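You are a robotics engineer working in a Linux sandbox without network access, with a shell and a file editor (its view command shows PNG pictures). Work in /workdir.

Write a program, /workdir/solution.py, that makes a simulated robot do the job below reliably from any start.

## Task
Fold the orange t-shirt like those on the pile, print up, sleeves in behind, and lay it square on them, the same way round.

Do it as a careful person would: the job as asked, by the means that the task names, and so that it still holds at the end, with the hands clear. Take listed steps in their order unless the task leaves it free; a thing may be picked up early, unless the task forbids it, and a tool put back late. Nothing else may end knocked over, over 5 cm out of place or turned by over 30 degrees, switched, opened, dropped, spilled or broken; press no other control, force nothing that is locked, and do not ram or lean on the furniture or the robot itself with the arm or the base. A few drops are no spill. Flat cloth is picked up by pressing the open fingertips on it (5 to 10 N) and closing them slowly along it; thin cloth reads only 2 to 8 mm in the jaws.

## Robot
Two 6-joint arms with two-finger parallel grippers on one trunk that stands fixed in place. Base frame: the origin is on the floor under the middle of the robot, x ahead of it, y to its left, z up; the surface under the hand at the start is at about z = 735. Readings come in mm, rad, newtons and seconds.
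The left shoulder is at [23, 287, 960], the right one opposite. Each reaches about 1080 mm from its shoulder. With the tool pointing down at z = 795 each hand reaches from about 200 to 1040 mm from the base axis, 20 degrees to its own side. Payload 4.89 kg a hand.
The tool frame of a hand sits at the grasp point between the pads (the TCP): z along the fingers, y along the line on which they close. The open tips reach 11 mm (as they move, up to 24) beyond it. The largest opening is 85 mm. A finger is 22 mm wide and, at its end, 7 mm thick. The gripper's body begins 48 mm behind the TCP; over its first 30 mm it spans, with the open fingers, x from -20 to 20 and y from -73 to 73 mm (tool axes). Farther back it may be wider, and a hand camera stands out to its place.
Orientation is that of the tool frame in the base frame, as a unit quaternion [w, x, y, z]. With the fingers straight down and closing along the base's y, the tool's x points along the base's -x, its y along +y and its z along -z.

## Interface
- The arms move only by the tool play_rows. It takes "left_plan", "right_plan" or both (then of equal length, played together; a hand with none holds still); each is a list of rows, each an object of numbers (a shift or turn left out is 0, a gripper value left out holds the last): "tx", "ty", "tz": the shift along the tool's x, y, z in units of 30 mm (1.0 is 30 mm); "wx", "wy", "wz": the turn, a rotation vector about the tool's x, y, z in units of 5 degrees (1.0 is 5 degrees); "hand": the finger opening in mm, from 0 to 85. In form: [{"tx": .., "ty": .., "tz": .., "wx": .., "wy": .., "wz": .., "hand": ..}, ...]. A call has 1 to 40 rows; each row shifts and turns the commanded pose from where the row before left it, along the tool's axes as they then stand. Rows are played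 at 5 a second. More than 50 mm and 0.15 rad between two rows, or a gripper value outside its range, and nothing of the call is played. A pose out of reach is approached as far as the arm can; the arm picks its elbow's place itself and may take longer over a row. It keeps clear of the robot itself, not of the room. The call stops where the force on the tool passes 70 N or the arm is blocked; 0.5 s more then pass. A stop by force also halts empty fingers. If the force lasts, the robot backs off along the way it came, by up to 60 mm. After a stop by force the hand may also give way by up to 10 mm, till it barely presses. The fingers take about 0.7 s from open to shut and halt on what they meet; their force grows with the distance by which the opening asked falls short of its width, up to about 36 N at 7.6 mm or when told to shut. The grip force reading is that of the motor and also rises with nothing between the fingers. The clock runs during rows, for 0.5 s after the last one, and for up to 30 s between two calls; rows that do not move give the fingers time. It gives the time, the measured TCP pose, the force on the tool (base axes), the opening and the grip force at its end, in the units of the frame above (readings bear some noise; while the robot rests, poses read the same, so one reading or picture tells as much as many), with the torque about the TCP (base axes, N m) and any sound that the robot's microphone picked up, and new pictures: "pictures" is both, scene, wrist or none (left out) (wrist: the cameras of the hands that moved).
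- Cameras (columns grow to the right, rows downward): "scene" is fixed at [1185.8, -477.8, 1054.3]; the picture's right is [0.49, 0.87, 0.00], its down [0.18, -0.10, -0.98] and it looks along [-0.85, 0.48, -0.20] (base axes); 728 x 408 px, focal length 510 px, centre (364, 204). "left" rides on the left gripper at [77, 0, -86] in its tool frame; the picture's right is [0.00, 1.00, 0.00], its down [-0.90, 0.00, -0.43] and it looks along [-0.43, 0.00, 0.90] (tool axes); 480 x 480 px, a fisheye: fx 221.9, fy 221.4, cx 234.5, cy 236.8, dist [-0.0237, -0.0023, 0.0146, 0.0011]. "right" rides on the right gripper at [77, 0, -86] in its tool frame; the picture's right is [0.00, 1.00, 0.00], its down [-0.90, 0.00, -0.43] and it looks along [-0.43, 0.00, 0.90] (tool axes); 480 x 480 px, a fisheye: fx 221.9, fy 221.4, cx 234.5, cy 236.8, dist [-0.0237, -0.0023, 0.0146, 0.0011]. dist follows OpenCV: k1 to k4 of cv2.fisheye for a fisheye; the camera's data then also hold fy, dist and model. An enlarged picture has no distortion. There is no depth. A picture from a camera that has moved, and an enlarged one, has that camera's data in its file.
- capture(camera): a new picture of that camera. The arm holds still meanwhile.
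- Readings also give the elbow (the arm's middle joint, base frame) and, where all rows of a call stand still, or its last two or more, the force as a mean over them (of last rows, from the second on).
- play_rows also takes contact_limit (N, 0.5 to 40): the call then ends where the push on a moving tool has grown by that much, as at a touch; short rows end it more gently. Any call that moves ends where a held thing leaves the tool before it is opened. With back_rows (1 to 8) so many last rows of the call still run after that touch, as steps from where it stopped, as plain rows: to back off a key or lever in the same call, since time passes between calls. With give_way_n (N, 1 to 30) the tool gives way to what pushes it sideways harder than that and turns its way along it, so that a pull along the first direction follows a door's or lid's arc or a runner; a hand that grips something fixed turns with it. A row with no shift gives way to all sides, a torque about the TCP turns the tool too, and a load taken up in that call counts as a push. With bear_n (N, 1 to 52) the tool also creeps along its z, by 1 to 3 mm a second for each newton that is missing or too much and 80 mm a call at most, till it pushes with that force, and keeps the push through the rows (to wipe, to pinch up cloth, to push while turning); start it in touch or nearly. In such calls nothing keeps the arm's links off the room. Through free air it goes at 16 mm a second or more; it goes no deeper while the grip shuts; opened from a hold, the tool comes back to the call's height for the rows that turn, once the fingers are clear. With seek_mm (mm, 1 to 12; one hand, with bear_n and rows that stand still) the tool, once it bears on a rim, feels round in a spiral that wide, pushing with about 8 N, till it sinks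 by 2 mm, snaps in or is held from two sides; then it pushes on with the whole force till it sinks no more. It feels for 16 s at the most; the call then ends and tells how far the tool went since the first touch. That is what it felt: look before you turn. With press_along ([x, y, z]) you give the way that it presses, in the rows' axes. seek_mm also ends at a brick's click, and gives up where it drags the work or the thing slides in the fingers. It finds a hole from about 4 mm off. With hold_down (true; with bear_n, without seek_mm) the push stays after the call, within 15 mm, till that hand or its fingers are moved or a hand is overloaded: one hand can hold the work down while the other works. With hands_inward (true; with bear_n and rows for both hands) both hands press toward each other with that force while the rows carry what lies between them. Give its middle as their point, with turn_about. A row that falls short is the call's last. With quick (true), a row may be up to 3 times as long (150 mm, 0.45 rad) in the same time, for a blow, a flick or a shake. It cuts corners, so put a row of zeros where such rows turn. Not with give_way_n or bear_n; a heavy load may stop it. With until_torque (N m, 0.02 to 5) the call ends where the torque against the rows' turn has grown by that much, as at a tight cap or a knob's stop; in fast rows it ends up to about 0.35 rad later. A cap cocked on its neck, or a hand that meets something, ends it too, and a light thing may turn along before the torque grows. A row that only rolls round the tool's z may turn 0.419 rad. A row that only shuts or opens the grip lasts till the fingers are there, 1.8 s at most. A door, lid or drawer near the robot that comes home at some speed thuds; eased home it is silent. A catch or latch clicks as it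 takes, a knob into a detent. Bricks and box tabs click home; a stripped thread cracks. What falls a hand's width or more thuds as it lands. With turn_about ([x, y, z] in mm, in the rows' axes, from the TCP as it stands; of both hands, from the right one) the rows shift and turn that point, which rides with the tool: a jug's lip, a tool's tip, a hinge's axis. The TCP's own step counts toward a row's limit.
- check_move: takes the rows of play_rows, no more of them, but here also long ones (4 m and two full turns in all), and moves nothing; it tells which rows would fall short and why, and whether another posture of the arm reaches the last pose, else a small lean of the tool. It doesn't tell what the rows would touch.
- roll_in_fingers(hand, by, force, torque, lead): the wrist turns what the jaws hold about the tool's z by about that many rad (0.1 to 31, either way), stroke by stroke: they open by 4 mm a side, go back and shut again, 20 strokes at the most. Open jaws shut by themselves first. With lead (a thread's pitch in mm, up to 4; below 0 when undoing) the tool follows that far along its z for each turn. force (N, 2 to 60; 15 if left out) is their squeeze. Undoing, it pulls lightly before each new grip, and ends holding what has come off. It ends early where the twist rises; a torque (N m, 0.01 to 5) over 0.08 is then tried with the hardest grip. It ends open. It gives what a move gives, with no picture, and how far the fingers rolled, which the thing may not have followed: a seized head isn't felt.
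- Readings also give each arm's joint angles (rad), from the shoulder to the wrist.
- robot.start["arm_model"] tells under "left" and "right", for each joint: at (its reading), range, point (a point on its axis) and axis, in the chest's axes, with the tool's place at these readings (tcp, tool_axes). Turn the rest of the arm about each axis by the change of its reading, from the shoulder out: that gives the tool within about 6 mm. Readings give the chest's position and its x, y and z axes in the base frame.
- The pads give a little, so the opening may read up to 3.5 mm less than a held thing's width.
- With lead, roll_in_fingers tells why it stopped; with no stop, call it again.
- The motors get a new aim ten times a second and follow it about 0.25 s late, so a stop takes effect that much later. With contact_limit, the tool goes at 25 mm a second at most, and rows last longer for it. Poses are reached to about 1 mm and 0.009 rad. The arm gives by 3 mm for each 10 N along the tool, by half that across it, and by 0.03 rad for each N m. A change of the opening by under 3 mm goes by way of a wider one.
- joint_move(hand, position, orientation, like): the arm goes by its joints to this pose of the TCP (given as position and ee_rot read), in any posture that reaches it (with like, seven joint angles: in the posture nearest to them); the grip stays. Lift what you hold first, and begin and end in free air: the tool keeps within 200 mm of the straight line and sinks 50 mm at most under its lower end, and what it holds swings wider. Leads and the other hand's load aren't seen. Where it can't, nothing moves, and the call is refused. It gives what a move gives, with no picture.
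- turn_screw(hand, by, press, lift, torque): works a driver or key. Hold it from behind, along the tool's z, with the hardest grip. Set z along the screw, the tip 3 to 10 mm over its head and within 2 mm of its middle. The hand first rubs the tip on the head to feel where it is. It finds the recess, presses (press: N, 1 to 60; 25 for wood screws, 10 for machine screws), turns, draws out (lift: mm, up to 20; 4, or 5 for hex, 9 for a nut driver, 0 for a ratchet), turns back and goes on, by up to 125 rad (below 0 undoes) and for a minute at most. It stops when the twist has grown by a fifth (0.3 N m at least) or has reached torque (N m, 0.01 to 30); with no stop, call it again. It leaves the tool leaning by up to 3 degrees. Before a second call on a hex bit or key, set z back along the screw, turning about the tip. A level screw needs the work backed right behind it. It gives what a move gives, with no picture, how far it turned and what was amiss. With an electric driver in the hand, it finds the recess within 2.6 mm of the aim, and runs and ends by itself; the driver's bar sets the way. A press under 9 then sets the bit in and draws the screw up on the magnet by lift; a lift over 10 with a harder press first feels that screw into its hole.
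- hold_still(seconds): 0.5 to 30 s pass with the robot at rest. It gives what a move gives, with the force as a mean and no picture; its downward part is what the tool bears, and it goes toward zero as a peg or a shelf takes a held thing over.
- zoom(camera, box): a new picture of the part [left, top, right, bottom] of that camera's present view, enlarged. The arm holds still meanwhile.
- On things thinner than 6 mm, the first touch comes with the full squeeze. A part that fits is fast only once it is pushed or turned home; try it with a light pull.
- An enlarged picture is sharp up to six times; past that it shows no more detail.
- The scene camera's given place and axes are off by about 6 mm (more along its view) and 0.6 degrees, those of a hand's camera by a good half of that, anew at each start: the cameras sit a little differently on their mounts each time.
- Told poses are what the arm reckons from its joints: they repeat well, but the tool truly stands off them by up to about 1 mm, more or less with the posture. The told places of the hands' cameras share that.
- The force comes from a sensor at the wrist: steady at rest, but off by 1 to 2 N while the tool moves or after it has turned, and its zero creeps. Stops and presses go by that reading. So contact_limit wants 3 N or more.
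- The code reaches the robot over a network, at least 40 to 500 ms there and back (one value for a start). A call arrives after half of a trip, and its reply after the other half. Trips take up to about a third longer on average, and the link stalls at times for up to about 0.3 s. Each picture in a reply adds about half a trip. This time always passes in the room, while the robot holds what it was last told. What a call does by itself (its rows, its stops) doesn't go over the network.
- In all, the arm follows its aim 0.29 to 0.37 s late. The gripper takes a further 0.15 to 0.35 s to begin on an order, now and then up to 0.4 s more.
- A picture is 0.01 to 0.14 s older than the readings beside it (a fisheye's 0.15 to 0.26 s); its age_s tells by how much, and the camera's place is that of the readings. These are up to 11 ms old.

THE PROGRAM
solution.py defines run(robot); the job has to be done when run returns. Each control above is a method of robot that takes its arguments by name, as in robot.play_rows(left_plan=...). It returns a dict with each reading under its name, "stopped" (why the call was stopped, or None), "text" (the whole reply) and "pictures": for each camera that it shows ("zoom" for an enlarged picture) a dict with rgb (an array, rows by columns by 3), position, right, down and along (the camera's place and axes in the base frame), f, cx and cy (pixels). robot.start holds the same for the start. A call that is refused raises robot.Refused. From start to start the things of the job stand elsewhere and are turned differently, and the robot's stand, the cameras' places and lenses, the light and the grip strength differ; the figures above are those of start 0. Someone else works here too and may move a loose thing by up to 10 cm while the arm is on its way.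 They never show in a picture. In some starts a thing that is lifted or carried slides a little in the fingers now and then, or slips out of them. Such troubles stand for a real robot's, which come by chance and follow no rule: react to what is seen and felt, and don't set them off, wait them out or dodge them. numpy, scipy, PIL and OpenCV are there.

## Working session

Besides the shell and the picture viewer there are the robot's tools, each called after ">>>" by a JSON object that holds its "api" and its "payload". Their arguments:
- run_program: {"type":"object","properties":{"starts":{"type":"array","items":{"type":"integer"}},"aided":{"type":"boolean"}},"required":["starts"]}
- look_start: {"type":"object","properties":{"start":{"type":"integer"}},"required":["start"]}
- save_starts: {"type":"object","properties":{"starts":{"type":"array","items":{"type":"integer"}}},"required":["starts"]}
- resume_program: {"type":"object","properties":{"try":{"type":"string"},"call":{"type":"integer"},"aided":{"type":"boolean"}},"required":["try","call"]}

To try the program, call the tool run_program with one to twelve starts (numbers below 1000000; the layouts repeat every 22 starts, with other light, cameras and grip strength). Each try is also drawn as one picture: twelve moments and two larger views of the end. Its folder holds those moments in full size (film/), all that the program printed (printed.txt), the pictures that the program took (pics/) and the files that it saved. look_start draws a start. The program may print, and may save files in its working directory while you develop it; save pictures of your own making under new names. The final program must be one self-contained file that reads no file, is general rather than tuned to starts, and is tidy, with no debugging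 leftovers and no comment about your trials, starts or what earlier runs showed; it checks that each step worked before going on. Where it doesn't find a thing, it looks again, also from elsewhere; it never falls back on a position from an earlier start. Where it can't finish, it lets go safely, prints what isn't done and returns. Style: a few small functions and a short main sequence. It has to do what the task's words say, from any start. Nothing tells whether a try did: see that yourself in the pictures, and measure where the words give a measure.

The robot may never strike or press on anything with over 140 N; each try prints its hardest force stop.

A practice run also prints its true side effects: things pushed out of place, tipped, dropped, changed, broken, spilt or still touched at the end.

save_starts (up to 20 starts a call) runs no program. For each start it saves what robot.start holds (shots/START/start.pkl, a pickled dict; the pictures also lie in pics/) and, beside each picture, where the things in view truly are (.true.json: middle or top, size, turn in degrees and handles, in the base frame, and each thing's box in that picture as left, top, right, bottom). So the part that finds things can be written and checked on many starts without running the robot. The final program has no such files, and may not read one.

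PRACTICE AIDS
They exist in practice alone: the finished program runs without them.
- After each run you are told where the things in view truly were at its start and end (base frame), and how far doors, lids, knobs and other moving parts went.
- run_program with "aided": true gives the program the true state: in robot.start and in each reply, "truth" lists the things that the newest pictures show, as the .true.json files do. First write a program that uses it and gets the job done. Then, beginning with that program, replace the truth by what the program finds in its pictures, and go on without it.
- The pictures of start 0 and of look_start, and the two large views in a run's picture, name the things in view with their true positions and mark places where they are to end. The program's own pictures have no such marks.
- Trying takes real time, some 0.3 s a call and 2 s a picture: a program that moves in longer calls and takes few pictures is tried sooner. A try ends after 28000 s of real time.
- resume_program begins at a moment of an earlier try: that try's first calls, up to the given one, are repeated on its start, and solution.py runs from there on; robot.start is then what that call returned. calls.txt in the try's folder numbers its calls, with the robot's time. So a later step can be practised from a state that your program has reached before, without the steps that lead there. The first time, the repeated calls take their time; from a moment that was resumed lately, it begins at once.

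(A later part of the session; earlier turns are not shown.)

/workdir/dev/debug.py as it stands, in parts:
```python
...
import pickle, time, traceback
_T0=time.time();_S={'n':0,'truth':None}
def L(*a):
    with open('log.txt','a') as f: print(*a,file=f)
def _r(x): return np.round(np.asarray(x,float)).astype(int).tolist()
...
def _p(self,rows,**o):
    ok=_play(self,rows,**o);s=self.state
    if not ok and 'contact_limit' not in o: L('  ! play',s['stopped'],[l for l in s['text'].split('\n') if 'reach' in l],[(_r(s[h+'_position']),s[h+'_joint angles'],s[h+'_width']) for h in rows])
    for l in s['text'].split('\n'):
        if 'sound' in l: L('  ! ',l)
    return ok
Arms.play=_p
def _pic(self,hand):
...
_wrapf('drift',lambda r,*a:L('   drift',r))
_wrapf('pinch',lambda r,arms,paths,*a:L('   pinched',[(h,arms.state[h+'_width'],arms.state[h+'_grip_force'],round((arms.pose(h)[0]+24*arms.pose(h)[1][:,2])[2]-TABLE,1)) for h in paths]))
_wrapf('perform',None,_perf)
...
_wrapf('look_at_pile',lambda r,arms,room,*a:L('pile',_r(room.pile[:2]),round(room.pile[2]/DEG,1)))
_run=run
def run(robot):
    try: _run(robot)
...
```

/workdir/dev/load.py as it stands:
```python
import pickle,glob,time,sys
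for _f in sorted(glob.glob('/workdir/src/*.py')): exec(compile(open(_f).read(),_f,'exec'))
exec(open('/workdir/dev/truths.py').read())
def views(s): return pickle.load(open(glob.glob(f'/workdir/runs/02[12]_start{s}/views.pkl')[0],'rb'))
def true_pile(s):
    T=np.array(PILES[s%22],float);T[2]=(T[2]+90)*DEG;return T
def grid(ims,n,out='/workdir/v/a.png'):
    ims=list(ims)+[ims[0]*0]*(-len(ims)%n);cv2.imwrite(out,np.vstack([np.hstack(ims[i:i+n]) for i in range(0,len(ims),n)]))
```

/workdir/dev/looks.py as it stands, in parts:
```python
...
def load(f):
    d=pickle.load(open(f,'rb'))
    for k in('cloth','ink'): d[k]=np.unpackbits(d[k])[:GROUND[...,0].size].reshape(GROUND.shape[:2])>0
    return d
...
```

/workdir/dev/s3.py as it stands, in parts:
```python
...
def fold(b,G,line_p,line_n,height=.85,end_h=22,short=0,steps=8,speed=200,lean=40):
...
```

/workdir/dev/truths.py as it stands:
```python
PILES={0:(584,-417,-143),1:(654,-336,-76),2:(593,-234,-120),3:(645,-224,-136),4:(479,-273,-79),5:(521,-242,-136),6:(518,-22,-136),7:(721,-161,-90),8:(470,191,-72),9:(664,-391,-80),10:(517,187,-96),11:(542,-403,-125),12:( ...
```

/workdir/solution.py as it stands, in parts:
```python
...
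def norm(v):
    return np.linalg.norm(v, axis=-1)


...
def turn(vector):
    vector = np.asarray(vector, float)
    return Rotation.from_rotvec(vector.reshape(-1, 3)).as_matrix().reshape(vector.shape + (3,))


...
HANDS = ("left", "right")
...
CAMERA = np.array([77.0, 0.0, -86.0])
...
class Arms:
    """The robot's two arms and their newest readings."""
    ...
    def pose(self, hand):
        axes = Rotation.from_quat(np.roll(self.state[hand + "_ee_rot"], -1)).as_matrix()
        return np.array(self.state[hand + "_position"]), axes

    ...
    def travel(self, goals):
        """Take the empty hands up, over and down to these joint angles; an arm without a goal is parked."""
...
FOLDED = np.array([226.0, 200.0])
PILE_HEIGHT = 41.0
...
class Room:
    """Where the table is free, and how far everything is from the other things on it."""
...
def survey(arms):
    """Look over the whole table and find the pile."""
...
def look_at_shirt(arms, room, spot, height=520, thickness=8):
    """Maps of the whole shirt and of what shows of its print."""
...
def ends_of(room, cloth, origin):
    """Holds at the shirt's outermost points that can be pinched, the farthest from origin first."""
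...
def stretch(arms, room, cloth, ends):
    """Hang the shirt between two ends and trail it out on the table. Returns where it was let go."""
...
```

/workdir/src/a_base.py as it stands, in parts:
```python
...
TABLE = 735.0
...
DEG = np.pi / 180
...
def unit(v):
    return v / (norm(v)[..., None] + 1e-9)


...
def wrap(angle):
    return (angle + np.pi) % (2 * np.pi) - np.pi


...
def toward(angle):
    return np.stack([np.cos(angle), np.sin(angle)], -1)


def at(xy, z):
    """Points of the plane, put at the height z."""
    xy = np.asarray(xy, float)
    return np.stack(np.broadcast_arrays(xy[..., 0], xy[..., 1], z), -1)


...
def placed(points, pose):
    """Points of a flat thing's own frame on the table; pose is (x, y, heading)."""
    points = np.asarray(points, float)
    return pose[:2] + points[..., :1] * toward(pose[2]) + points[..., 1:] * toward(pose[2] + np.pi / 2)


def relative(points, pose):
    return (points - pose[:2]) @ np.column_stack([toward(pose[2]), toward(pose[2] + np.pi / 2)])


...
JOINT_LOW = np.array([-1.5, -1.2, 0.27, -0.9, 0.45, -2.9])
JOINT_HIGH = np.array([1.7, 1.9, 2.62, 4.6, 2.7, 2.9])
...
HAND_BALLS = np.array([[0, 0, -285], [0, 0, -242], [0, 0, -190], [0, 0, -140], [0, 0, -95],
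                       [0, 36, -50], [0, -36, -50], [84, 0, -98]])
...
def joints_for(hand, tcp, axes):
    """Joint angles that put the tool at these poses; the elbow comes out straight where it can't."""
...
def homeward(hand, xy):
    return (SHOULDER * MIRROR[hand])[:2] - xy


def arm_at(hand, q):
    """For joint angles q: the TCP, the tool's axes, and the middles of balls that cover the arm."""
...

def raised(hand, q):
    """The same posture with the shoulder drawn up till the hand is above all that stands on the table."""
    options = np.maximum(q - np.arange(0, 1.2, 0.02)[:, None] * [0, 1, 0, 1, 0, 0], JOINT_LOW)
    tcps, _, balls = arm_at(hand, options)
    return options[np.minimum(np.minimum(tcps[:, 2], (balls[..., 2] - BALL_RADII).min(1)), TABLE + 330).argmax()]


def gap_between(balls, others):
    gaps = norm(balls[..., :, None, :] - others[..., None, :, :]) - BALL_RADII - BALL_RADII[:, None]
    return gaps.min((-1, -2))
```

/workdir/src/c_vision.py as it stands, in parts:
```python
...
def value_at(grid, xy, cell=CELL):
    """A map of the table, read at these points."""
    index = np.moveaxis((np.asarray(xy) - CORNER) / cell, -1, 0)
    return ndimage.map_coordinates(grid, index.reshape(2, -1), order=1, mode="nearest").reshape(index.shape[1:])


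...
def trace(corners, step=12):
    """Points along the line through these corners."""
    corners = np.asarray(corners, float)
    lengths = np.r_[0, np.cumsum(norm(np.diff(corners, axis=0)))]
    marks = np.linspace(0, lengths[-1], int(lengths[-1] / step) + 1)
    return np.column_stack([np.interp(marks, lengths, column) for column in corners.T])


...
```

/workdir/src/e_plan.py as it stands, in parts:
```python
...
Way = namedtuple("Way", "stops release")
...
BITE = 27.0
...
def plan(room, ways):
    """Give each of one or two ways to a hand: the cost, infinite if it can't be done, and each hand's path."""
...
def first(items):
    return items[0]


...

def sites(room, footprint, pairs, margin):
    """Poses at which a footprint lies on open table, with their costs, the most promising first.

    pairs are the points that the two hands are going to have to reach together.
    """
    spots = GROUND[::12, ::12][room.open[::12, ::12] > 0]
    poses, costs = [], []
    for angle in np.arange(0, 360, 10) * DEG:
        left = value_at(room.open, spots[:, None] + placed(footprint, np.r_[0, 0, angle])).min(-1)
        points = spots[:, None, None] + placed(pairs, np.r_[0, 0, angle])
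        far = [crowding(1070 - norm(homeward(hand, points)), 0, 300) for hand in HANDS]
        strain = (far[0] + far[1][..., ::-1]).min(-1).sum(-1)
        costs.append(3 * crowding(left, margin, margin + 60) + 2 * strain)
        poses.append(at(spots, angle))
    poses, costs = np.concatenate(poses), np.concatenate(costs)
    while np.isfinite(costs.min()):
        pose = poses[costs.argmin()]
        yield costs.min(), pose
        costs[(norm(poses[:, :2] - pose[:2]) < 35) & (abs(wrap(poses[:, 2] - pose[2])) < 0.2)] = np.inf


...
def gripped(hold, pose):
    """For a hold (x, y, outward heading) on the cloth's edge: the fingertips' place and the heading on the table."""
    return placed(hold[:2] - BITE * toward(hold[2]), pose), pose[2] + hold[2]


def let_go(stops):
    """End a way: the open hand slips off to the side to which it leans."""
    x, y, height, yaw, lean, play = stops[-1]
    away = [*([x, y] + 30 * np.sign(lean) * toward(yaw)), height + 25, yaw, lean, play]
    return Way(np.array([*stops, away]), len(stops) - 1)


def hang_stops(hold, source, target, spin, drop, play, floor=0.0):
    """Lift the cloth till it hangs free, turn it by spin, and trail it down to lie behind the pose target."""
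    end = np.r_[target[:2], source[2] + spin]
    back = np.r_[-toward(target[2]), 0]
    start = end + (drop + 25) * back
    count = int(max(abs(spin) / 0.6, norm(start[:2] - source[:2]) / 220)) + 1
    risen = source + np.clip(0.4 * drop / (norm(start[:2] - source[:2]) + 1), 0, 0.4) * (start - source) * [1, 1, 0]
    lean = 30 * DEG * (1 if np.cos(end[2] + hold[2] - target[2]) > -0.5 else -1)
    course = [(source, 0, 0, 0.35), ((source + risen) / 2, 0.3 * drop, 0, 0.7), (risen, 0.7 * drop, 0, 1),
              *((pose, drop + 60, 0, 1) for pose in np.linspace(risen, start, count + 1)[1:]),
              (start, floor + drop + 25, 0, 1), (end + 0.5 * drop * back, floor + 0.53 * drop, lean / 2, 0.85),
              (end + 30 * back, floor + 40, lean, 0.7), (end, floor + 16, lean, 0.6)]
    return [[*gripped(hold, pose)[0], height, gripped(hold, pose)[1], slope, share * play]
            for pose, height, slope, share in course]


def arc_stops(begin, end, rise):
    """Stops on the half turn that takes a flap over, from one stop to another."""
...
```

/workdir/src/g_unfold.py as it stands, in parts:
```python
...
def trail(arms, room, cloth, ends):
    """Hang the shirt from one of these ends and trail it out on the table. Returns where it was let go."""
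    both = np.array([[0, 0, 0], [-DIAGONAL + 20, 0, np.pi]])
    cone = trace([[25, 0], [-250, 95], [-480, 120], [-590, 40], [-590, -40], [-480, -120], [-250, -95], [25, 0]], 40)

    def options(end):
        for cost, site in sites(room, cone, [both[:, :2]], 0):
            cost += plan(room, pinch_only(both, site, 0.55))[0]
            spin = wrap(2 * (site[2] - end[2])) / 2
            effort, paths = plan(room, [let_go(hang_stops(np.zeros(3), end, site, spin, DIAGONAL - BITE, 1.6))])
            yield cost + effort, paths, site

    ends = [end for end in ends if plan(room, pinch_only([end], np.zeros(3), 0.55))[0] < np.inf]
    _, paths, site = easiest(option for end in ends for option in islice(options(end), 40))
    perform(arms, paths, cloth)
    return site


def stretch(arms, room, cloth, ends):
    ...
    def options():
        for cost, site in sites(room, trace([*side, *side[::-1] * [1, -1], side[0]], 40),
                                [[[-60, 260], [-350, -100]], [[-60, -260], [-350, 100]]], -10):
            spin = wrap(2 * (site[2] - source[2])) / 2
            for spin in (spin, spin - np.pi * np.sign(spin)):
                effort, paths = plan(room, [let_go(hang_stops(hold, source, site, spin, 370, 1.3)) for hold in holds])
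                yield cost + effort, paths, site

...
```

View /workdir/v/a.png

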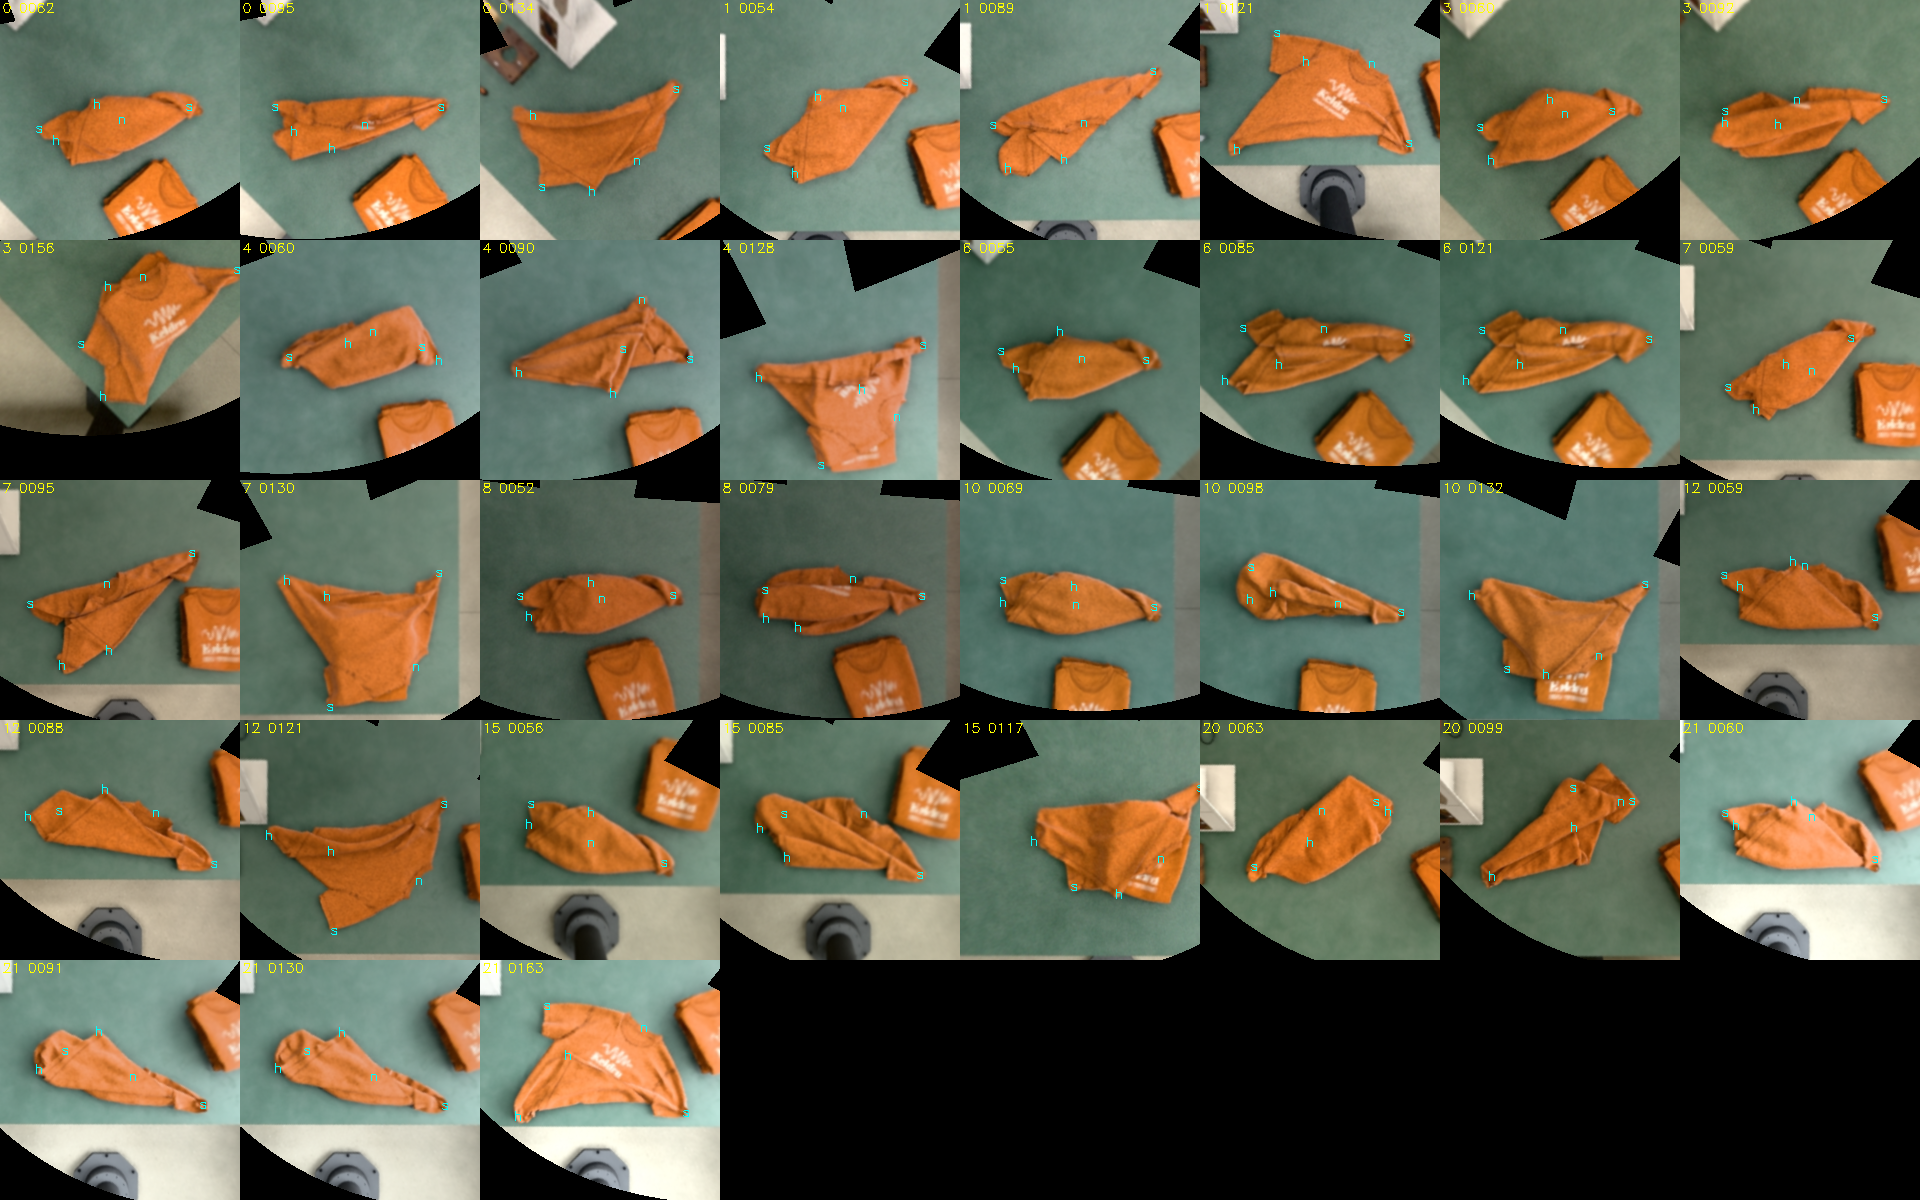

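```bash
cd /workdir && python3 - <<'E'
s=open('src/a_base.py').read()
i=s.index('def raised(');j=s.index('def gap_between')
s=s[:i]+'''def raised(hand, q):
    """The joint angles at which the hand, lifted as straight up as can be, is above all that stands on the table."""
    tcp, axes, balls = arm_at(hand, q)
    rise = max(0, TABLE + 330 - min(tcp[2], balls[-len(HAND_BALLS):, 2].min() - 50))
    options = joints_for(hand, tcp + at(np.outer(np.arange(0, 250, 10), unit(homeward(hand, tcp[:2]))), rise), axes)
    return np.clip(options[(options[:, 2] > JOINT_LOW[2]).argmax()], JOINT_LOW, JOINT_HIGH)


'''+s[j:]
open('src/a_base.py','w').write(s)
s=open('src/e_plan.py').read()
s=s.replace('''def sites(room, footprint, pairs, margin):
    """Poses at which a footprint lies on open table, with their costs, the most promising first.

    pairs are the points that the two hands are going to have to reach together.
    """
''','''def mirrored(points):
    """Points, or holds, of a thing's left half followed by those of its right half."""
    points = np.array(points, float)
    return np.concatenate([points, points[::-1] * [1, -1, -1][:points.shape[1]]])


def sites(room, left_half, pairs, margin):
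    """Poses at which a shape lies on open table, with their costs, the most promising first.

    pairs are the points that the two hands are going to have to reach together.
    """
    footprint = np.concatenate([trace([point, point * [1, -1]], 70) for point in trace(left_half, 45)])
''')
s=s.replace("def hang_stops(hold, source, target, spin, drop, play, floor=0.0):","def hang_stops(hold, source, target, spin, drop, play, lean=30 * DEG, floor=0.0):")
s=s.replace("    lean = 30 * DEG * (1 if","    lean *= (1 if")
open('src/e_plan.py','w').write(s)
s=open('src/c_vision.py').read()
s=s.replace("int(lengths[-1] / step) + 1)","int(lengths[-1] / step) + 2)")
open('src/c_vision.py','w').write(s)
s=open('src/g_unfold.py').read()
s=s.replace("cone = trace([[25, 0], [-250, 95], [-480, 120], [-590, 40], [-590, -40], [-480, -120], [-250, -95], [25, 0]], 40)","cone = [[25, 20], [-250, 95], [-480, 130], [-560, 80]]")
s=s.replace("sites(room, trace([*side, *side[::-1] * [1, -1], side[0]], 40),\n                                [[[","sites(room, side, [[[")
open('src/g_unfold.py','w').write(s)
E
cat > src/h_fold.py <<'E'
# ---------------------------------------------------------------- folding

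# The flat shirt's left half, from the neck round to the middle of the hem; x points to the collar.
SHIRT = np.array([[228, 0], [230, 35], [238, 57], [230, 70], [198, 170], [130, 285], [46, 230], [70, 178],
                  [-238, 167], [-238, 0]], float)
HEM = SHIRT[-1, 0]
SLEEVE_HOLD = np.array([166.0, 225.0, 31 * DEG])
SIDE_FOLD = 118.0


def ahead_of(pose, distance):
    return np.r_[placed([distance, 0], pose), pose[2]]


def hang_by_sleeves(source, target, lean):
    """Each hand's stops for carrying the shirt by its sleeves from one pose to another."""
    source, target = ahead_of(source, SLEEVE_HOLD[0]), ahead_of(target, SLEEVE_HOLD[0])
    return [hang_stops(hold, source, target, wrap(target[2] - source[2]), 395, 1.1, lean)
            for hold in mirrored([SLEEVE_HOLD * [0, 1, 1]])]


def sleeve_ways(source, site):
    """Lay the shirt down by its sleeves and, still holding them, turn in one after the other."""
    ways = []
    for side, stops in zip((1, -1), hang_by_sleeves(source, site, 0.0)):
        x, y = relative(np.array(stops[-1][:2]), site)
        end = [*placed([x - 10, 2 * side * SIDE_FOLD - y], site), 22, site[2] + side * 149 * DEG, -10 * DEG, 0.9]
        arc = arc_stops(stops[-1], end, 0.8 * (abs(y) - SIDE_FOLD))
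        aside = [*placed([x - 40, 0.9 * y], site), 140, site[2] + side * np.pi / 2, 0, 1.1]
        if ways:
            ways.append(let_go(stops + [stops[-1]] * (len(arc) + 1) + arc))
        else:
            way = let_go(stops + arc)
            ways.append(Way(np.array([*way.stops, *[aside] * (len(arc) + 1)]), way.release))
    return ways


def corner_way(hold, site, side):
    """Turn a corner of the hem in, from a hold on the side seam beside it."""
    spot, yaw = gripped(hold, np.zeros(3))
    begin = [*spot, 0, yaw, 0, 0.55]
    end = [*placed([HEM + 24, side * 68], site), 16, yaw + wrap(site[2] + side * np.pi / 2 - yaw), -35 * DEG, 0.6]
    return let_go([begin, *arc_stops(begin, end, 36)])


def half_ways(strip, pull):
    """Bring the hem up to the shoulders, after drawing the whole shirt back by pull."""
    ways = []
    for hold in mirrored([[HEM, 68, np.pi]]):
        spot, yaw = gripped(hold, strip)
        back = pull * toward(yaw)
        drawn = [*(spot + back), 25, yaw, 0, 0.6]
        end = [*(placed([215 - BITE, hold[1]], strip) + back), 34, yaw, -25 * DEG, 0.9]
        ways.append(let_go([[*spot, 0, yaw, 0, 0.55], drawn, *arc_stops(drawn, end, 150)]))
    return ways


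def pile_ways(holds, fold, pile, spin):
    """Carry the folded shirt by its fold and lay it, turned over, on the pile."""
    target = ahead_of(pile, -FOLDED[0] / 2) + [0, 0, np.pi]
    return [let_go(hang_stops(hold, fold, target, spin, 215, 0.9, 10 * DEG, PILE_HEIGHT + 4)) for hold in holds]


def plan_for_pile(room, fold, choices=(mirrored([[0, 62, np.pi]]), np.array([[0, 0, np.pi]]))):
    spin = wrap(room.pile[2] - fold[2])
    for holds in choices:
        best = min((plan(room, pile_ways(holds, fold, room.pile, way_round))
                    for way_round in (spin, spin - 2 * np.pi * np.sign(spin))), key=first)
        if best[1]:
            break
    return best


E
cat > /tmp/f.py <<'E'
exec(open('/workdir/dev/load.py').read())
rooms=pickle.load(open('/tmp/rooms.pkl','rb'))
def job(s):
    r=Room.__new__(Room);r.__dict__=rooms[s];t0=time.time();res={};tried={};fail={}
    body=[[238,60],[198,185],[-238,175]]
    pairs=[mirrored([p]) for p in ([143,211],[133,20],[-214,140],[-214,68])]
    for cost,site in sites(r,body,pairs,0):
        a=int(round(site[2]/DEG))
        if a%20 or a in res or tried.get(a,0)>=8: continue
        tried[a]=tried.get(a,0)+1;cs=[cost]
        for f in (lambda:sum(plan(r,[corner_way(np.r_[placed([-216,k*167],site),site[2]+k*np.pi/2],site,k)])[0] for k in(1,-1)),lambda:min(plan(r,half_ways(site,p))[0]+p/200 for p in(0,100,200)),lambda:plan(r,sleeve_ways(site,site))[0]):
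            cs.append(f())
            if cs[-1]==np.inf: fail[a]=max(fail.get(a,0),len(cs)-1);break
        else: res[a]=sum(cs)
    flat=sorted({int(round(x[2]/DEG)) for c,x in sites(r,SHIRT[2:-1],pairs[:1],0)}&set(range(0,360,20)))
    return f'L{s} {time.time()-t0:.0f}s '+' '.join(f'{a}:{res[a]:.0f}' if a in res else f'{a}:{"-chs"[fail[a]]}' for a in sorted(tried))+' | flat '+' '.join(map(str,flat))
from multiprocessing import Pool
with Pool(2) as p:
    for o in p.imap(job,map(int,sys.argv[1:])): print(o,flush=True)
E
OMP_NUM_THREADS=1 OPENBLAS_NUM_THREADS=1 timeout 570 python3 /tmp/f.py $(seq 0 21); grep -n "play_rows" runs/024_start6/calls.txt | sed -n '36,62p' | cut -c1-150; sed -n '/^def run/,$p' runs/019_start42/solution.py
```

```text
L0 9s 40:s 200:h 220:h 240:c 260:c 280:h | flat 0 20 40 100 120 140 160 180 200 220 240 260
L1 46s 0:5 20:10 40:s 60:s 80:s 100:s 120:h 140:h 160:10 180:9 200:s 220:h 240:h 260:14 280:h 300:s 320:s 340:s | flat 0 20 40 60 80 100 120 140 160 180 200 220 240 260 320 340
L2 1s 100:c 120:c | flat 0 100 120 140 160 180 200 220 240 260
L3 1s 100:c 120:c | flat 120 140 160 180 200 220 240
L4 55s 0:5 20:s 40:s 80:s 100:s 120:s 140:s 160:5 180:6 200:h 240:c 260:h 280:s 300:s 320:s 340:4 | flat 0 20 40 80 100 120 140 160 180 200 220 240 260 280 300 320 340
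L5 15s 0:15 20:s 40:s 100:s 120:c 160:h 180:h 200:h 260:c 280:h 300:s 320:s 340:s | flat 0 20 40 60 100 120 140 160 180 200 220 240 260 280 300 320 340
L6 14s 0:s 40:s 60:s 100:h 120:h 140:s 160:h 260:c 280:h 300:s 320:s 340:s | flat 0 20 40 80 100 120 140 160 180 200 220 240 260 280 320
L7 7s 0:s 80:h 100:h 140:h 160:h 280:h 320:h 340:s | flat 0 80 120 140 160 180 200 220 340
L8 6s 140:s 160:17 300:h 320:15 340:13 | flat 0 20 100 120 140 160 180 200 220 240 260 280 300 320 340
L9 23s 0:s 20:s 140:h 160:h 180:h 200:s 240:h 260:17 280:10 300:s 320:s 340:s | flat 0 20 80 120 140 160 180 200 220 240 260 300 320 340
L10 2s 320:h | flat 0 80 100 120 140 160 180 200 220 240 260 300 320 340
L11 8s 20:s 40:s 200:h | flat 0 20 40 60 80 100 120 140 160 180 200 220 240 260
L12 22s 0:10 20:s 80:s 100:h 160:h 180:19 200:h 240:c 260:h 280:h 340:s | flat 0 20 80 140 160 180 200 220 240 260 340
L13 32s 0:14 20:s 40:s 60:s 80:s 100:s 120:s 140:c 180:h 200:h 220:h 240:h 260:s 280:s 300:17 320:s 340:s | flat 0 20 40 60 80 100 120 140 160 180 200 220 240 260 280 300 320 340
L14 3s 100:c 120:c 280:h 320:s | flat 40 120 140 160 180 200 220 240 260
L15 9s 0:s 80:h 160:h 180:13 280:c 340:s | flat 160 180 200
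L16 8s 60:s 80:h 100:c 120:c 140:h 260:c 320:s 340:s | flat 120 140 160 180 200 220 240 260
L17 14s 20:s 40:s 60:s 80:s 100:h 120:h 180:h 200:h 240:c 260:c 280:h 300:s 320:s | flat 0 20 40 60 100 120 140 160 180 200 220 240 260 280 300 320
L18 4s 40:s 100:c 120:c 320:s | flat 0 40 100 120 140 160 180 200 220 240 260 320
L19 3s 40:s | flat 120 140 160 180 200 220 240
L20 49s 0:4 20:s 40:s 60:s 80:7 100:9 120:21 140:5 160:3 180:6 200:6 220:h 240:s 260:8 280:5 300:4 320:4 340:3 | flat 0 20 40 60 80 100 120 140 160 180 200 220 240 260 280 300 320 340
L21 13s 0:s 20:s 80:s 100:h 160:h 180:h 200:h 260:h 280:h 340:s | flat 0 20 80 100 120 140 160 180 200 220 240 260
52:52 100.1 s play_rows
53:53 101.0 s play_rows
54:54 101.8 s play_rows
55:55 103.3 s play_rows
56:56 104.2 s play_rows
57:57 105.1 s play_rows
58:58 106.5 s play_rows
59:59 108.0 s play_rows
60:60 109.5 s play_rows
61:61 111.0 s play_rows
62:62 112.5 s play_rows
63:63 114.4 s play_rows
64:64 120.1 s play_rows
65:65 121.6 s play_rows
67:67 129.1 s play_rows
68:68 129.9 s play_rows
71:71 132.4 s play_rows
72:72 133.9 s play_rows
73:73 134.8 s play_rows
74:74 136.6 s play_rows
75:75 137.4 s play_rows
76:76 138.3 s play_rows
77:77 139.2 s play_rows
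78:78 140.1 s play_rows
79:79 141.8 s play_rows
80:80 143.5 s play_rows
81:81 144.4 s play_rows
def run(robot):
    b=Bot(robot)
    b.move(left=([520,330,1050],frame([0.1,-1,-.3],[0,0,-1])),right=([620,-50,950],grip_frame(-90)),speed=240,turn=42)
    n=dirv(180);h='right'
    G=epinch(b,{h:((654,21),n,lean(n,7)@grip_frame(-90))},h0=6,opening=44,inside=15,follow=18)
    if b.last[h+'_width']<.3: return
    p,R=G[h]
    b.move(right=[tcp(p+[20,0,0],90,grip_frame(-90)),tcp(p+[90,0,0],190,grip_frame(-90)),tcp(p+[130,0,0],330,grip_frame(-90))],pictures='both');b.log('up')
    c=dirv(27);C=np.array([504,-329,0]);R=grip_frame(117);Lh=222
    b.move(right=[tcp((700,-130),330,grip_frame(-165)),tcp(C+c*150,310,R),tcp(C+c*135,41+Lh+10,lean(-c,10)@R)],pictures='both');b.log('above')
    b.move(right=[tcp(C+c*100,41+Lh-10,lean(-c,15)@R),tcp(C+c*0,41+140,lean(-c,25)@R)],pictures='both',speed=150);b.log('mid')
    b.move(right=[tcp(C-c*80,41+55,lean(-c,40)@R),tcp(C-c*104,41+20,lean(-c,45)@R)],pictures='both',speed=150);b.log('down')
    b.hand([h],30,pictures='wrist');p,R1=b.pose(h)
    b.move(right=[(p-R1[:,2]*50,R1),([600,-300,1000],DOWN)],pictures='both',speed=240,turn=42);b.log('end');snap(b,'pile',['right'],(300,720,-550,-100),790,.8)
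```

```bash
cd /workdir && cat > dev/maps.py <<'E'
def room_map(r,s,shapes=(),k=3.6):
    P=np.array([1250,800])-k*np.moveaxis(np.mgrid[:int(1000/k),:int(1400/k)],0,-1)
    g=lambda m:value_at(np.float32(m),P)
    im=np.zeros(P.shape[:2]+(3,),np.uint8);im[g(r.table)>0]=(160,60,0);im[g(r.free)>0]=90
    im[value_at(r.heights,P,10)>130]=(0,0,160);im[g(r.off_pile)<0]=(0,120,255)
    px=lambda p:np.int32((np.array([1250,800])-p)/k)[...,::-1]
    for y in(420,-420):
        for R,c in((926,(0,200,0)),(1065,(0,200,200))): cv2.circle(im,tuple(px(np.array([60,y])).tolist()),int(R/k),c)
    for sh,c in shapes: cv2.polylines(im,[np.ascontiguousarray(px(sh))],True,c)
    cv2.putText(im,str(s),(5,270),0,.7,(0,255,255),2);return im
E
cat > /tmp/m.py <<'E'
exec(open('/workdir/dev/load.py').read());exec(open('/workdir/dev/maps.py').read())
rooms=pickle.load(open('/tmp/rooms.pkl','rb'));ims=[]
for s in range(22):
    r=Room.__new__(Room);r.__dict__=rooms[s]
    c,site=next(sites(r,SHIRT[2:-1],[mirrored([[143,211]])],0))
    ims.append(room_map(r,s,[(placed(mirrored(SHIRT),site),(255,255,255))]))
grid(ims,5)
E
python3 /tmp/m.py
```

```text
(no output)
```

View /workdir/v/a.png

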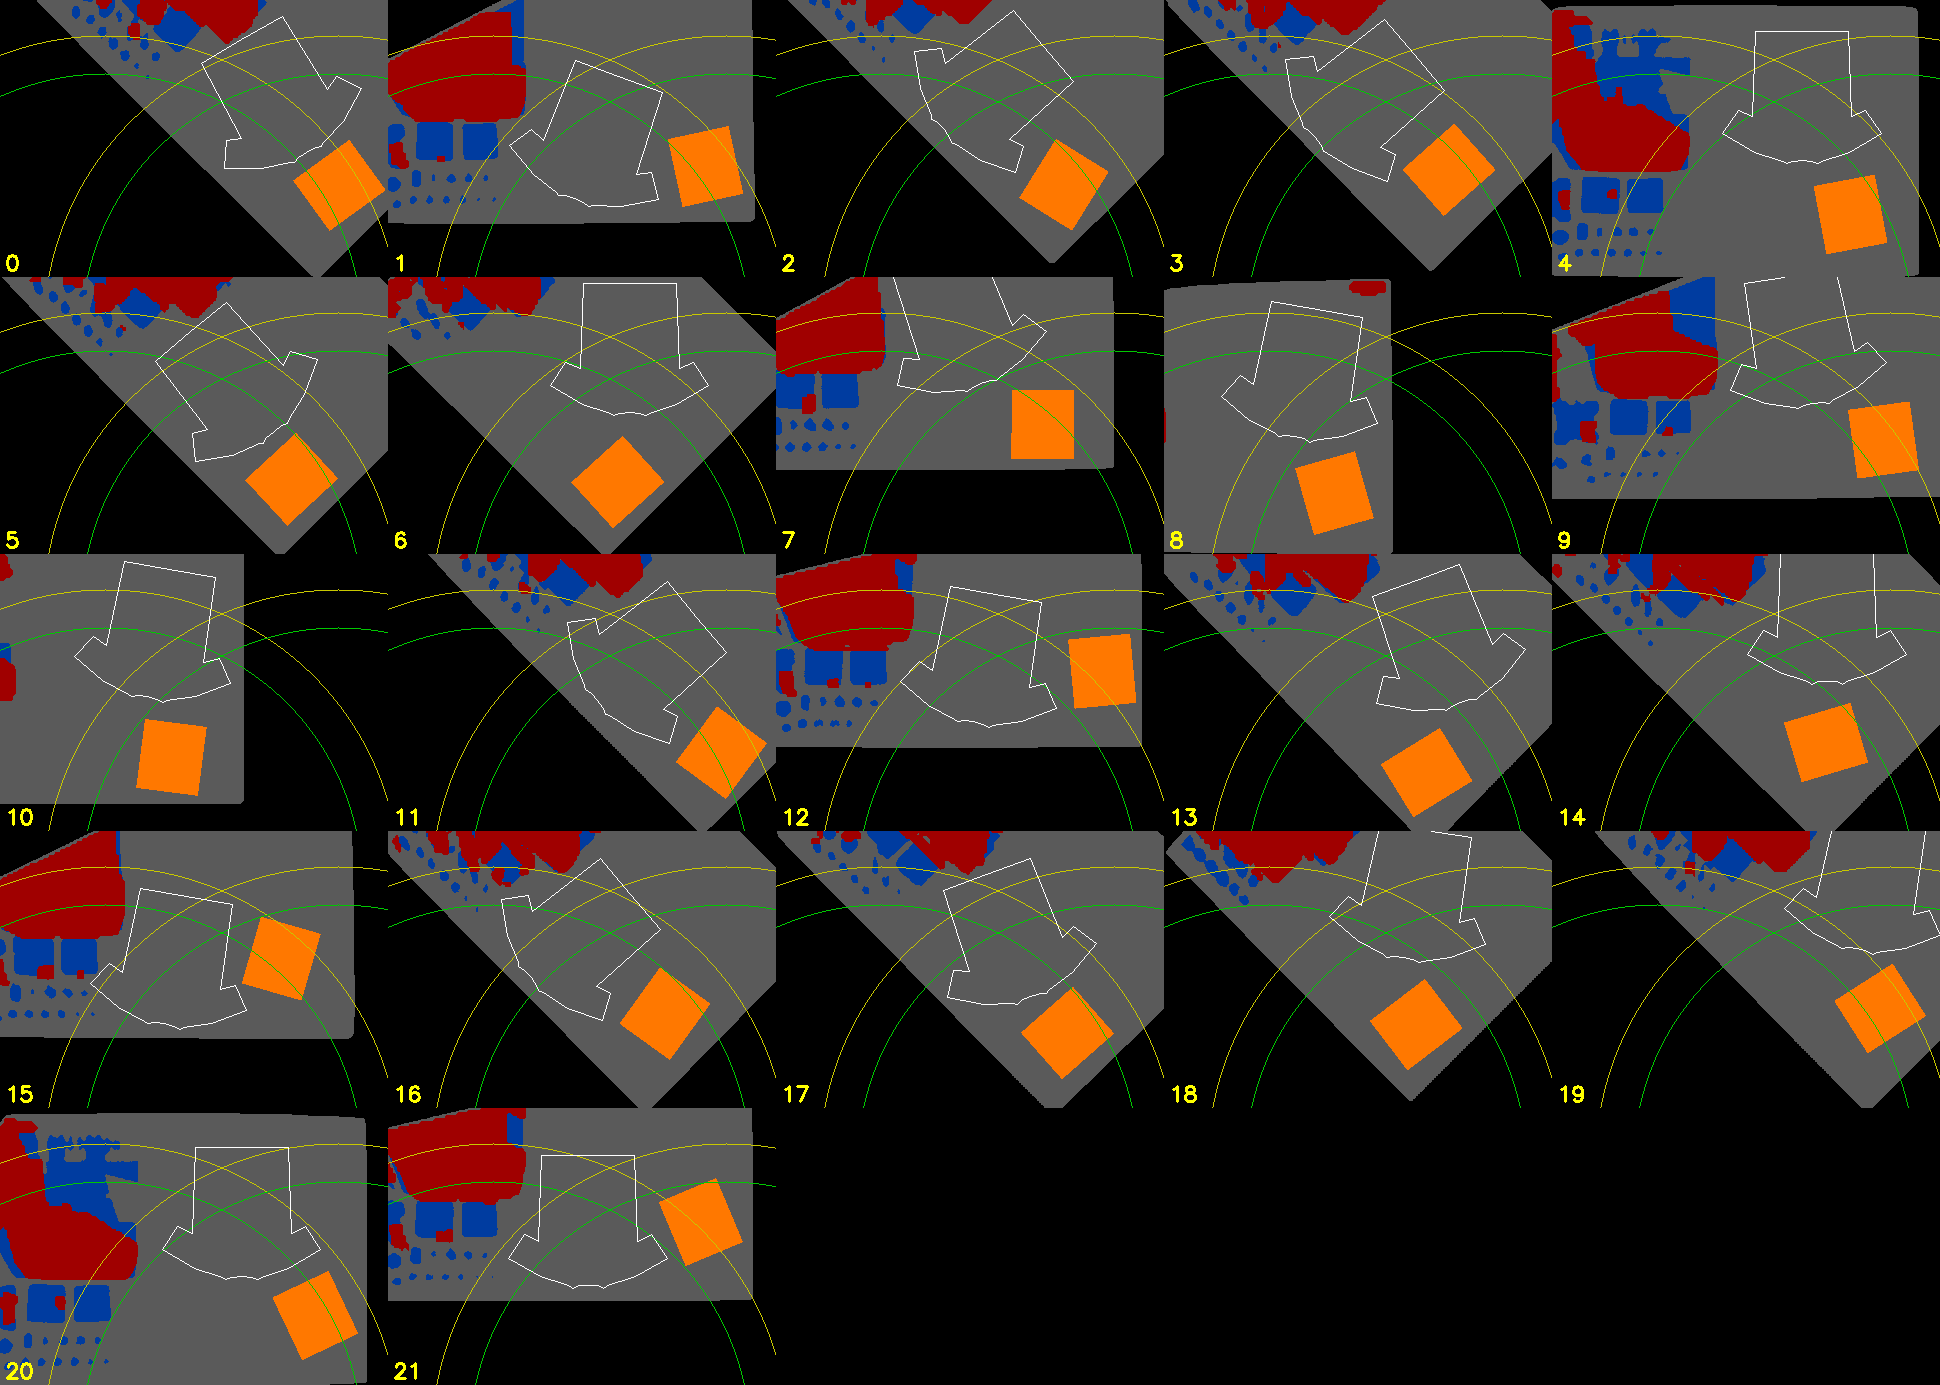

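```bash
cd /workdir && python3 - <<'E'
import cv2
im=cv2.imread('runs/020_start42/film.png');print(im.shape)
H=im.shape[0];cv2.imwrite('v/a.png',im[int(H*.58):])
E
sed -n '34,80p' runs/023_start42/calls.txt | tr '\n' ';'; tail -8 runs/013_start42/calls.txt | tr '\n' ';'; grep -A3 "^\[over\|^\[laid" runs/023_start42/log.txt runs/013_start42/log.txt | cut -c1-150
```

```text
(1000, 1280, 3)
34 88.4 s play_rows;35 91.7 s play_rows;36 97.2 s play_rows;37 98.8 s play_rows;38 100.1 s play_rows;39 101.1 s play_rows;40 102.6 s play_rows;41 107.2 s play_rows;42 109.4 s play_rows;43 110.8 s play_rows;44 112.0 s play_rows;45 114.5 s play_rows;46 116.4 s play_rows;47 117.9 s play_rows;48 121.2 s play_rows;49 122.8 s play_rows;50 125.2 s play_rows;51 126.5 s play_rows;52 127.8 s play_rows;53 129.7 s play_rows;54 131.6 s play_rows;55 132.9 s play_rows;56 137.2 s play_rows;57 139.6 s play_rows;58 141.5 s play_rows;29 71.9 s play_rows;30 73.1 s play_rows;31 77.3 s play_rows;32 81.5 s play_rows;33 83.0 s play_rows;34 84.2 s play_rows;35 87.6 s play_rows;36 89.3 s play_rows;runs/023_start42/log.txt:[over] t=102.6 real=140 stop=None
runs/023_start42/log.txt-    left [601.8, 298.9, 1102.3] F [-0.3, 0.7, -1.0] w 85.2 g 0.2 q [-0.023, 0.115, 0.0, 1.552, 1.667, 1.574, -0.026]
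runs/023_start42/log.txt-    right [809.0, 43.3, 858.2] F [2.3, -0.2, -5.1] w 85.2 g 0.0 q [0.407, 1.375, 0.0, 0.021, 1.267, 1.587, 1.436]
runs/023_start42/log.txt-    T [[479, -140, 737], [460, 202, 737], [741, 19, 755], [747, 59, 769], [899, 13, 737]] 0.56 782.0
--
runs/023_start42/log.txt:[over] t=141.5 real=244 stop=None
runs/023_start42/log.txt-    left [720.5, 150.6, 1149.8] F [-0.7, -0.1, -0.3] w 85.2 g 0.0 q [0.197, 0.527, 0.0, 0.88, 1.407, 1.569, 0.204]
runs/023_start42/log.txt-    right [719.6, -110.3, 1149.8] F [-0.3, 0.4, -0.5] w 84.8 g 0.0 q [0.255, 0.576, 0.0, 0.801, 1.379, 1.574, 0.26]
runs/023_start42/log.txt-    T [[426, -24, 757], [427, 72, 752], [734, 15, 751], [733, 54, 768], [898, 15, 737]] 0.48 784.0
--
runs/013_start42/log.txt:[laid] t=81.5 real=91 stop=None
runs/013_start42/log.txt-    left [808.2, 233.2, 769.9] F [-2.0, -1.1, -0.2] w 3.6 g 7.2 q [-0.065, 0.887, 0.0, 1.33, 2.18, 1.14, -1.642]
runs/013_start42/log.txt-    right [810.6, -193.3, 772.7] F [-4.1, 2.2, 7.2] w 3.2 g 23.5 q [-0.014, 0.901, 0.0, 1.304, 2.197, 1.131, -1.592]
runs/013_start42/log.txt-    T [[428, -124, 737], [423, 196, 737], [781, 245, 736], [808, -245, 738], [870, 26, 743]] 0.91 773.0
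runs/013_start42/log.txt:[over] t=89.3 real=111 stop=None
runs/013_start42/log.txt-    left [718.7, 149.3, 1149.9] F [-0.8, 0.0, -0.9] w 85.2 g 0.0 q [0.201, 0.522, 0.0, 0.887, 1.412, 1.573, 0.202]
runs/013_start42/log.txt-    right [719.0, -110.0, 1150.1] F [0.4, 0.3, -0.2] w 85.2 g 0.0 q [0.255, 0.574, 0.0, 0.801, 1.377, 1.571, 0.257]
runs/013_start42/log.txt-    T [[429, -124, 737], [424, 196, 737], [779, 243, 736], [806, -244, 743], [895, 25, 737]] 0.95 755.0
```

View /workdir/v/a.png

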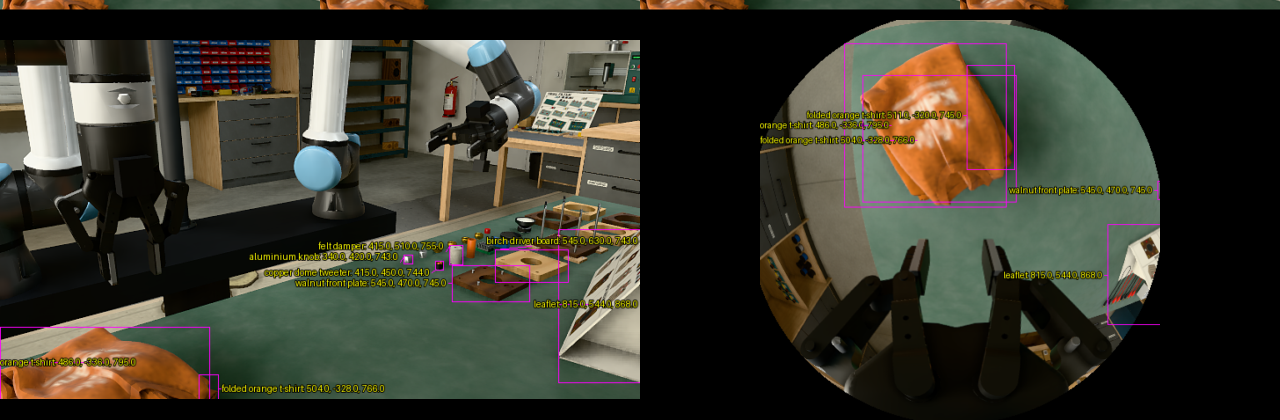

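```bash
cd /workdir && grep -n " 8[45]\.. s" runs/024_start6/calls.txt; python3 - <<'E'
s=open('dev/debug.py').read()
s=s.replace("    return ok\nArms.play","    if VERBOSE: L('     .',round(s['time'],1),len(next(iter(rows.values()))),o,[(round((self.pose(h)[0]+24*self.pose(h)[1][:,2])[2]-TABLE),_r(s[h+'_ft_force']),s[h+'_width']) for h in rows],(s['stopped'] or '')[:60])\n    return ok\nArms.play")
s=s.replace("_T0=time.time();","VERBOSE=globals().get('VERBOSE');_T0=time.time();")
s=s.replace("round((arms.pose(h)[0]+24*arms.pose(h)[1][:,2])[2]-TABLE,1)","round((arms.pose(h)[0]+24*arms.pose(h)[1][:,2])[2]-TABLE)")
s=s.replace("_run=run\n",'''def side_view(arms,spot,name):
    hand=min(HANDS,key=lambda h:abs(norm(homeward(h,spot))-850));home=unit(homeward(hand,spot));back,height=260,200
    x,z=unit(at(height*home,-back)),unit(at(-back*home,-height));axes=np.column_stack([x,np.cross(z,x),z])@turn([0,.25,0])
    arms.travel({hand:joints_for(hand,at(spot+back*home,TABLE+height)-axes@CAMERA,axes)})
    cv2.imwrite(f'side_{name}.png',arms.robot.zoom(camera=hand,box=[115,100,355,270])['pictures']['zoom']['rgb'][...,::-1])
_run=run
''')
open('dev/debug.py','w').write(s)
E
cat > dev/e.py <<'E'
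VERBOSE=1
def run(robot):
    arms = Arms(robot)
    room = survey(arms)
    cloth, ink = look_at_shirt(arms, room, np.array([790.,100]))
    ends = ends_of(room, cloth, np.array([810.,-157]))
    other = ends_of(room, cloth, ends[0][:2])[0]
    site = stretch(arms, room, cloth, [ends[0], other])
    look_at_shirt(arms, room, placed([-150, 0], site))
E
cat src/*.py dev/e.py dev/debug.py > solution.py
```

```text
42:42 85.0 s play_rows
43:43 85.1 s capture
```

>>> {"api": "resume_program", "payload": {"try": "024_start6", "call": 45, "aided": true}}

```text
start 6: the program ran to its end; ended at 157 s after 38 calls; force stops 0; side effects: kit table is still touched; shop tee is still touched; picture: runs/025_start6/film.png
truly, at the start (base frame, mm): orange t-shirt middle [790.0, 231.0, 765.0], its own corners (two of the hem, then the upper outer ends) [[725.0, 278.0, 737.0], [769.0, 208.0, 740.0], [748.0, 156.0, 736.0], [771.0, 334.0, 736.0]], the middle of its top edge [873.0, 172.0, 744.0], 18% lying open; folded orange t-shirt middle [518.0, -22.0, 766.0], turned -136.0 degrees; folded orange t-shirt middle [526.0, -27.0, 745.0], turned -139.0 degrees
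truly, at the end (base frame, mm): orange t-shirt middle [792.0, 113.0, 747.0], its own corners (two of the hem, then the upper outer ends) [[701.0, 357.0, 737.0], [739.0, 202.0, 753.0], [812.0, -144.0, 758.0], [842.0, 315.0, 742.0]], the middle of its top edge [844.0, 81.0, 737.0], 43% lying open; folded orange t-shirt middle [526.0, -27.0, 745.0], turned -139.0 degrees; folded orange t-shirt middle [518.0, -22.0, 766.0], turned -136.0 degrees; aluminium knob middle [962.0, 622.0, 743.0], turned -135.0 degrees
```

```bash
cd /workdir && D=runs/$(ls runs|tail -1); cut -c1-200 $D/log.txt | tail -32
```

```text
     . 140.4 1 {} [(-2, [-5, -1, 29], 38.9), (-1, [-4, 3, 23], 39.2)] 
     . 141.9 1 {} [(-2, [-5, 1, 32], 39.2), (-2, [-3, -1, 27], 38.9)] 
     . 143.7 1 {} [(-2, [-6, 3, 36], 40.0), (-2, [-4, -2, 32], 38.9)] 
     . 144.5 1 {} [(-2, [-7, 4, 40], 40.9), (-2, [-6, -4, 35], 39.2)] 
     . 145.5 1 {} [(-3, [-9, 7, 43], 41.9), (-2, [-6, -5, 37], 39.6)] 
     . 147.1 1 {} [(-4, [-12, 11, 47], 42.5), (-3, [-4, -6, 40], 40.3)] 
     . 150.9 7 {} [(-1, [-18, 33, 52], 28.8), (0, [-3, -16, 43], 12.4)] 
  SETBACK in pinch : the fingers caught no cloth
     . 156.5 1 {} [(-6, [-11, 10, 43], 57.6), (-18, [1, -2, 10], 59.6)] 
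Traceback (most recent call last):
  File "solution.py", line 875, in run
    try: _run(robot)
         ~~~~^^^^^^^
  File "solution.py", line 821, in run
    site = stretch(arms, room, cloth, [ends[0], other])
  File "solution.py", line 737, in stretch
    perform(arms, paths, cloth)
    ~~~~~~~^^^^^^^^^^^^^^^^^^^^
  File "solution.py", line 834, in g
    try: r=f(*a,**k)
           ~^^^^^^^^
  File "solution.py", line 657, in perform
    pinch(arms, paths, cloth, thick)
    ~~~~~^^^^^^^^^^^^^^^^^^^^^^^^^^^
  File "solution.py", line 834, in g
    try: r=f(*a,**k)
           ~^^^^^^^^
  File "solution.py", line 651, in pinch
    raise Setback("the fingers caught no cloth")
<run_path>.Setback: the fingers caught no cloth

end real=538
```

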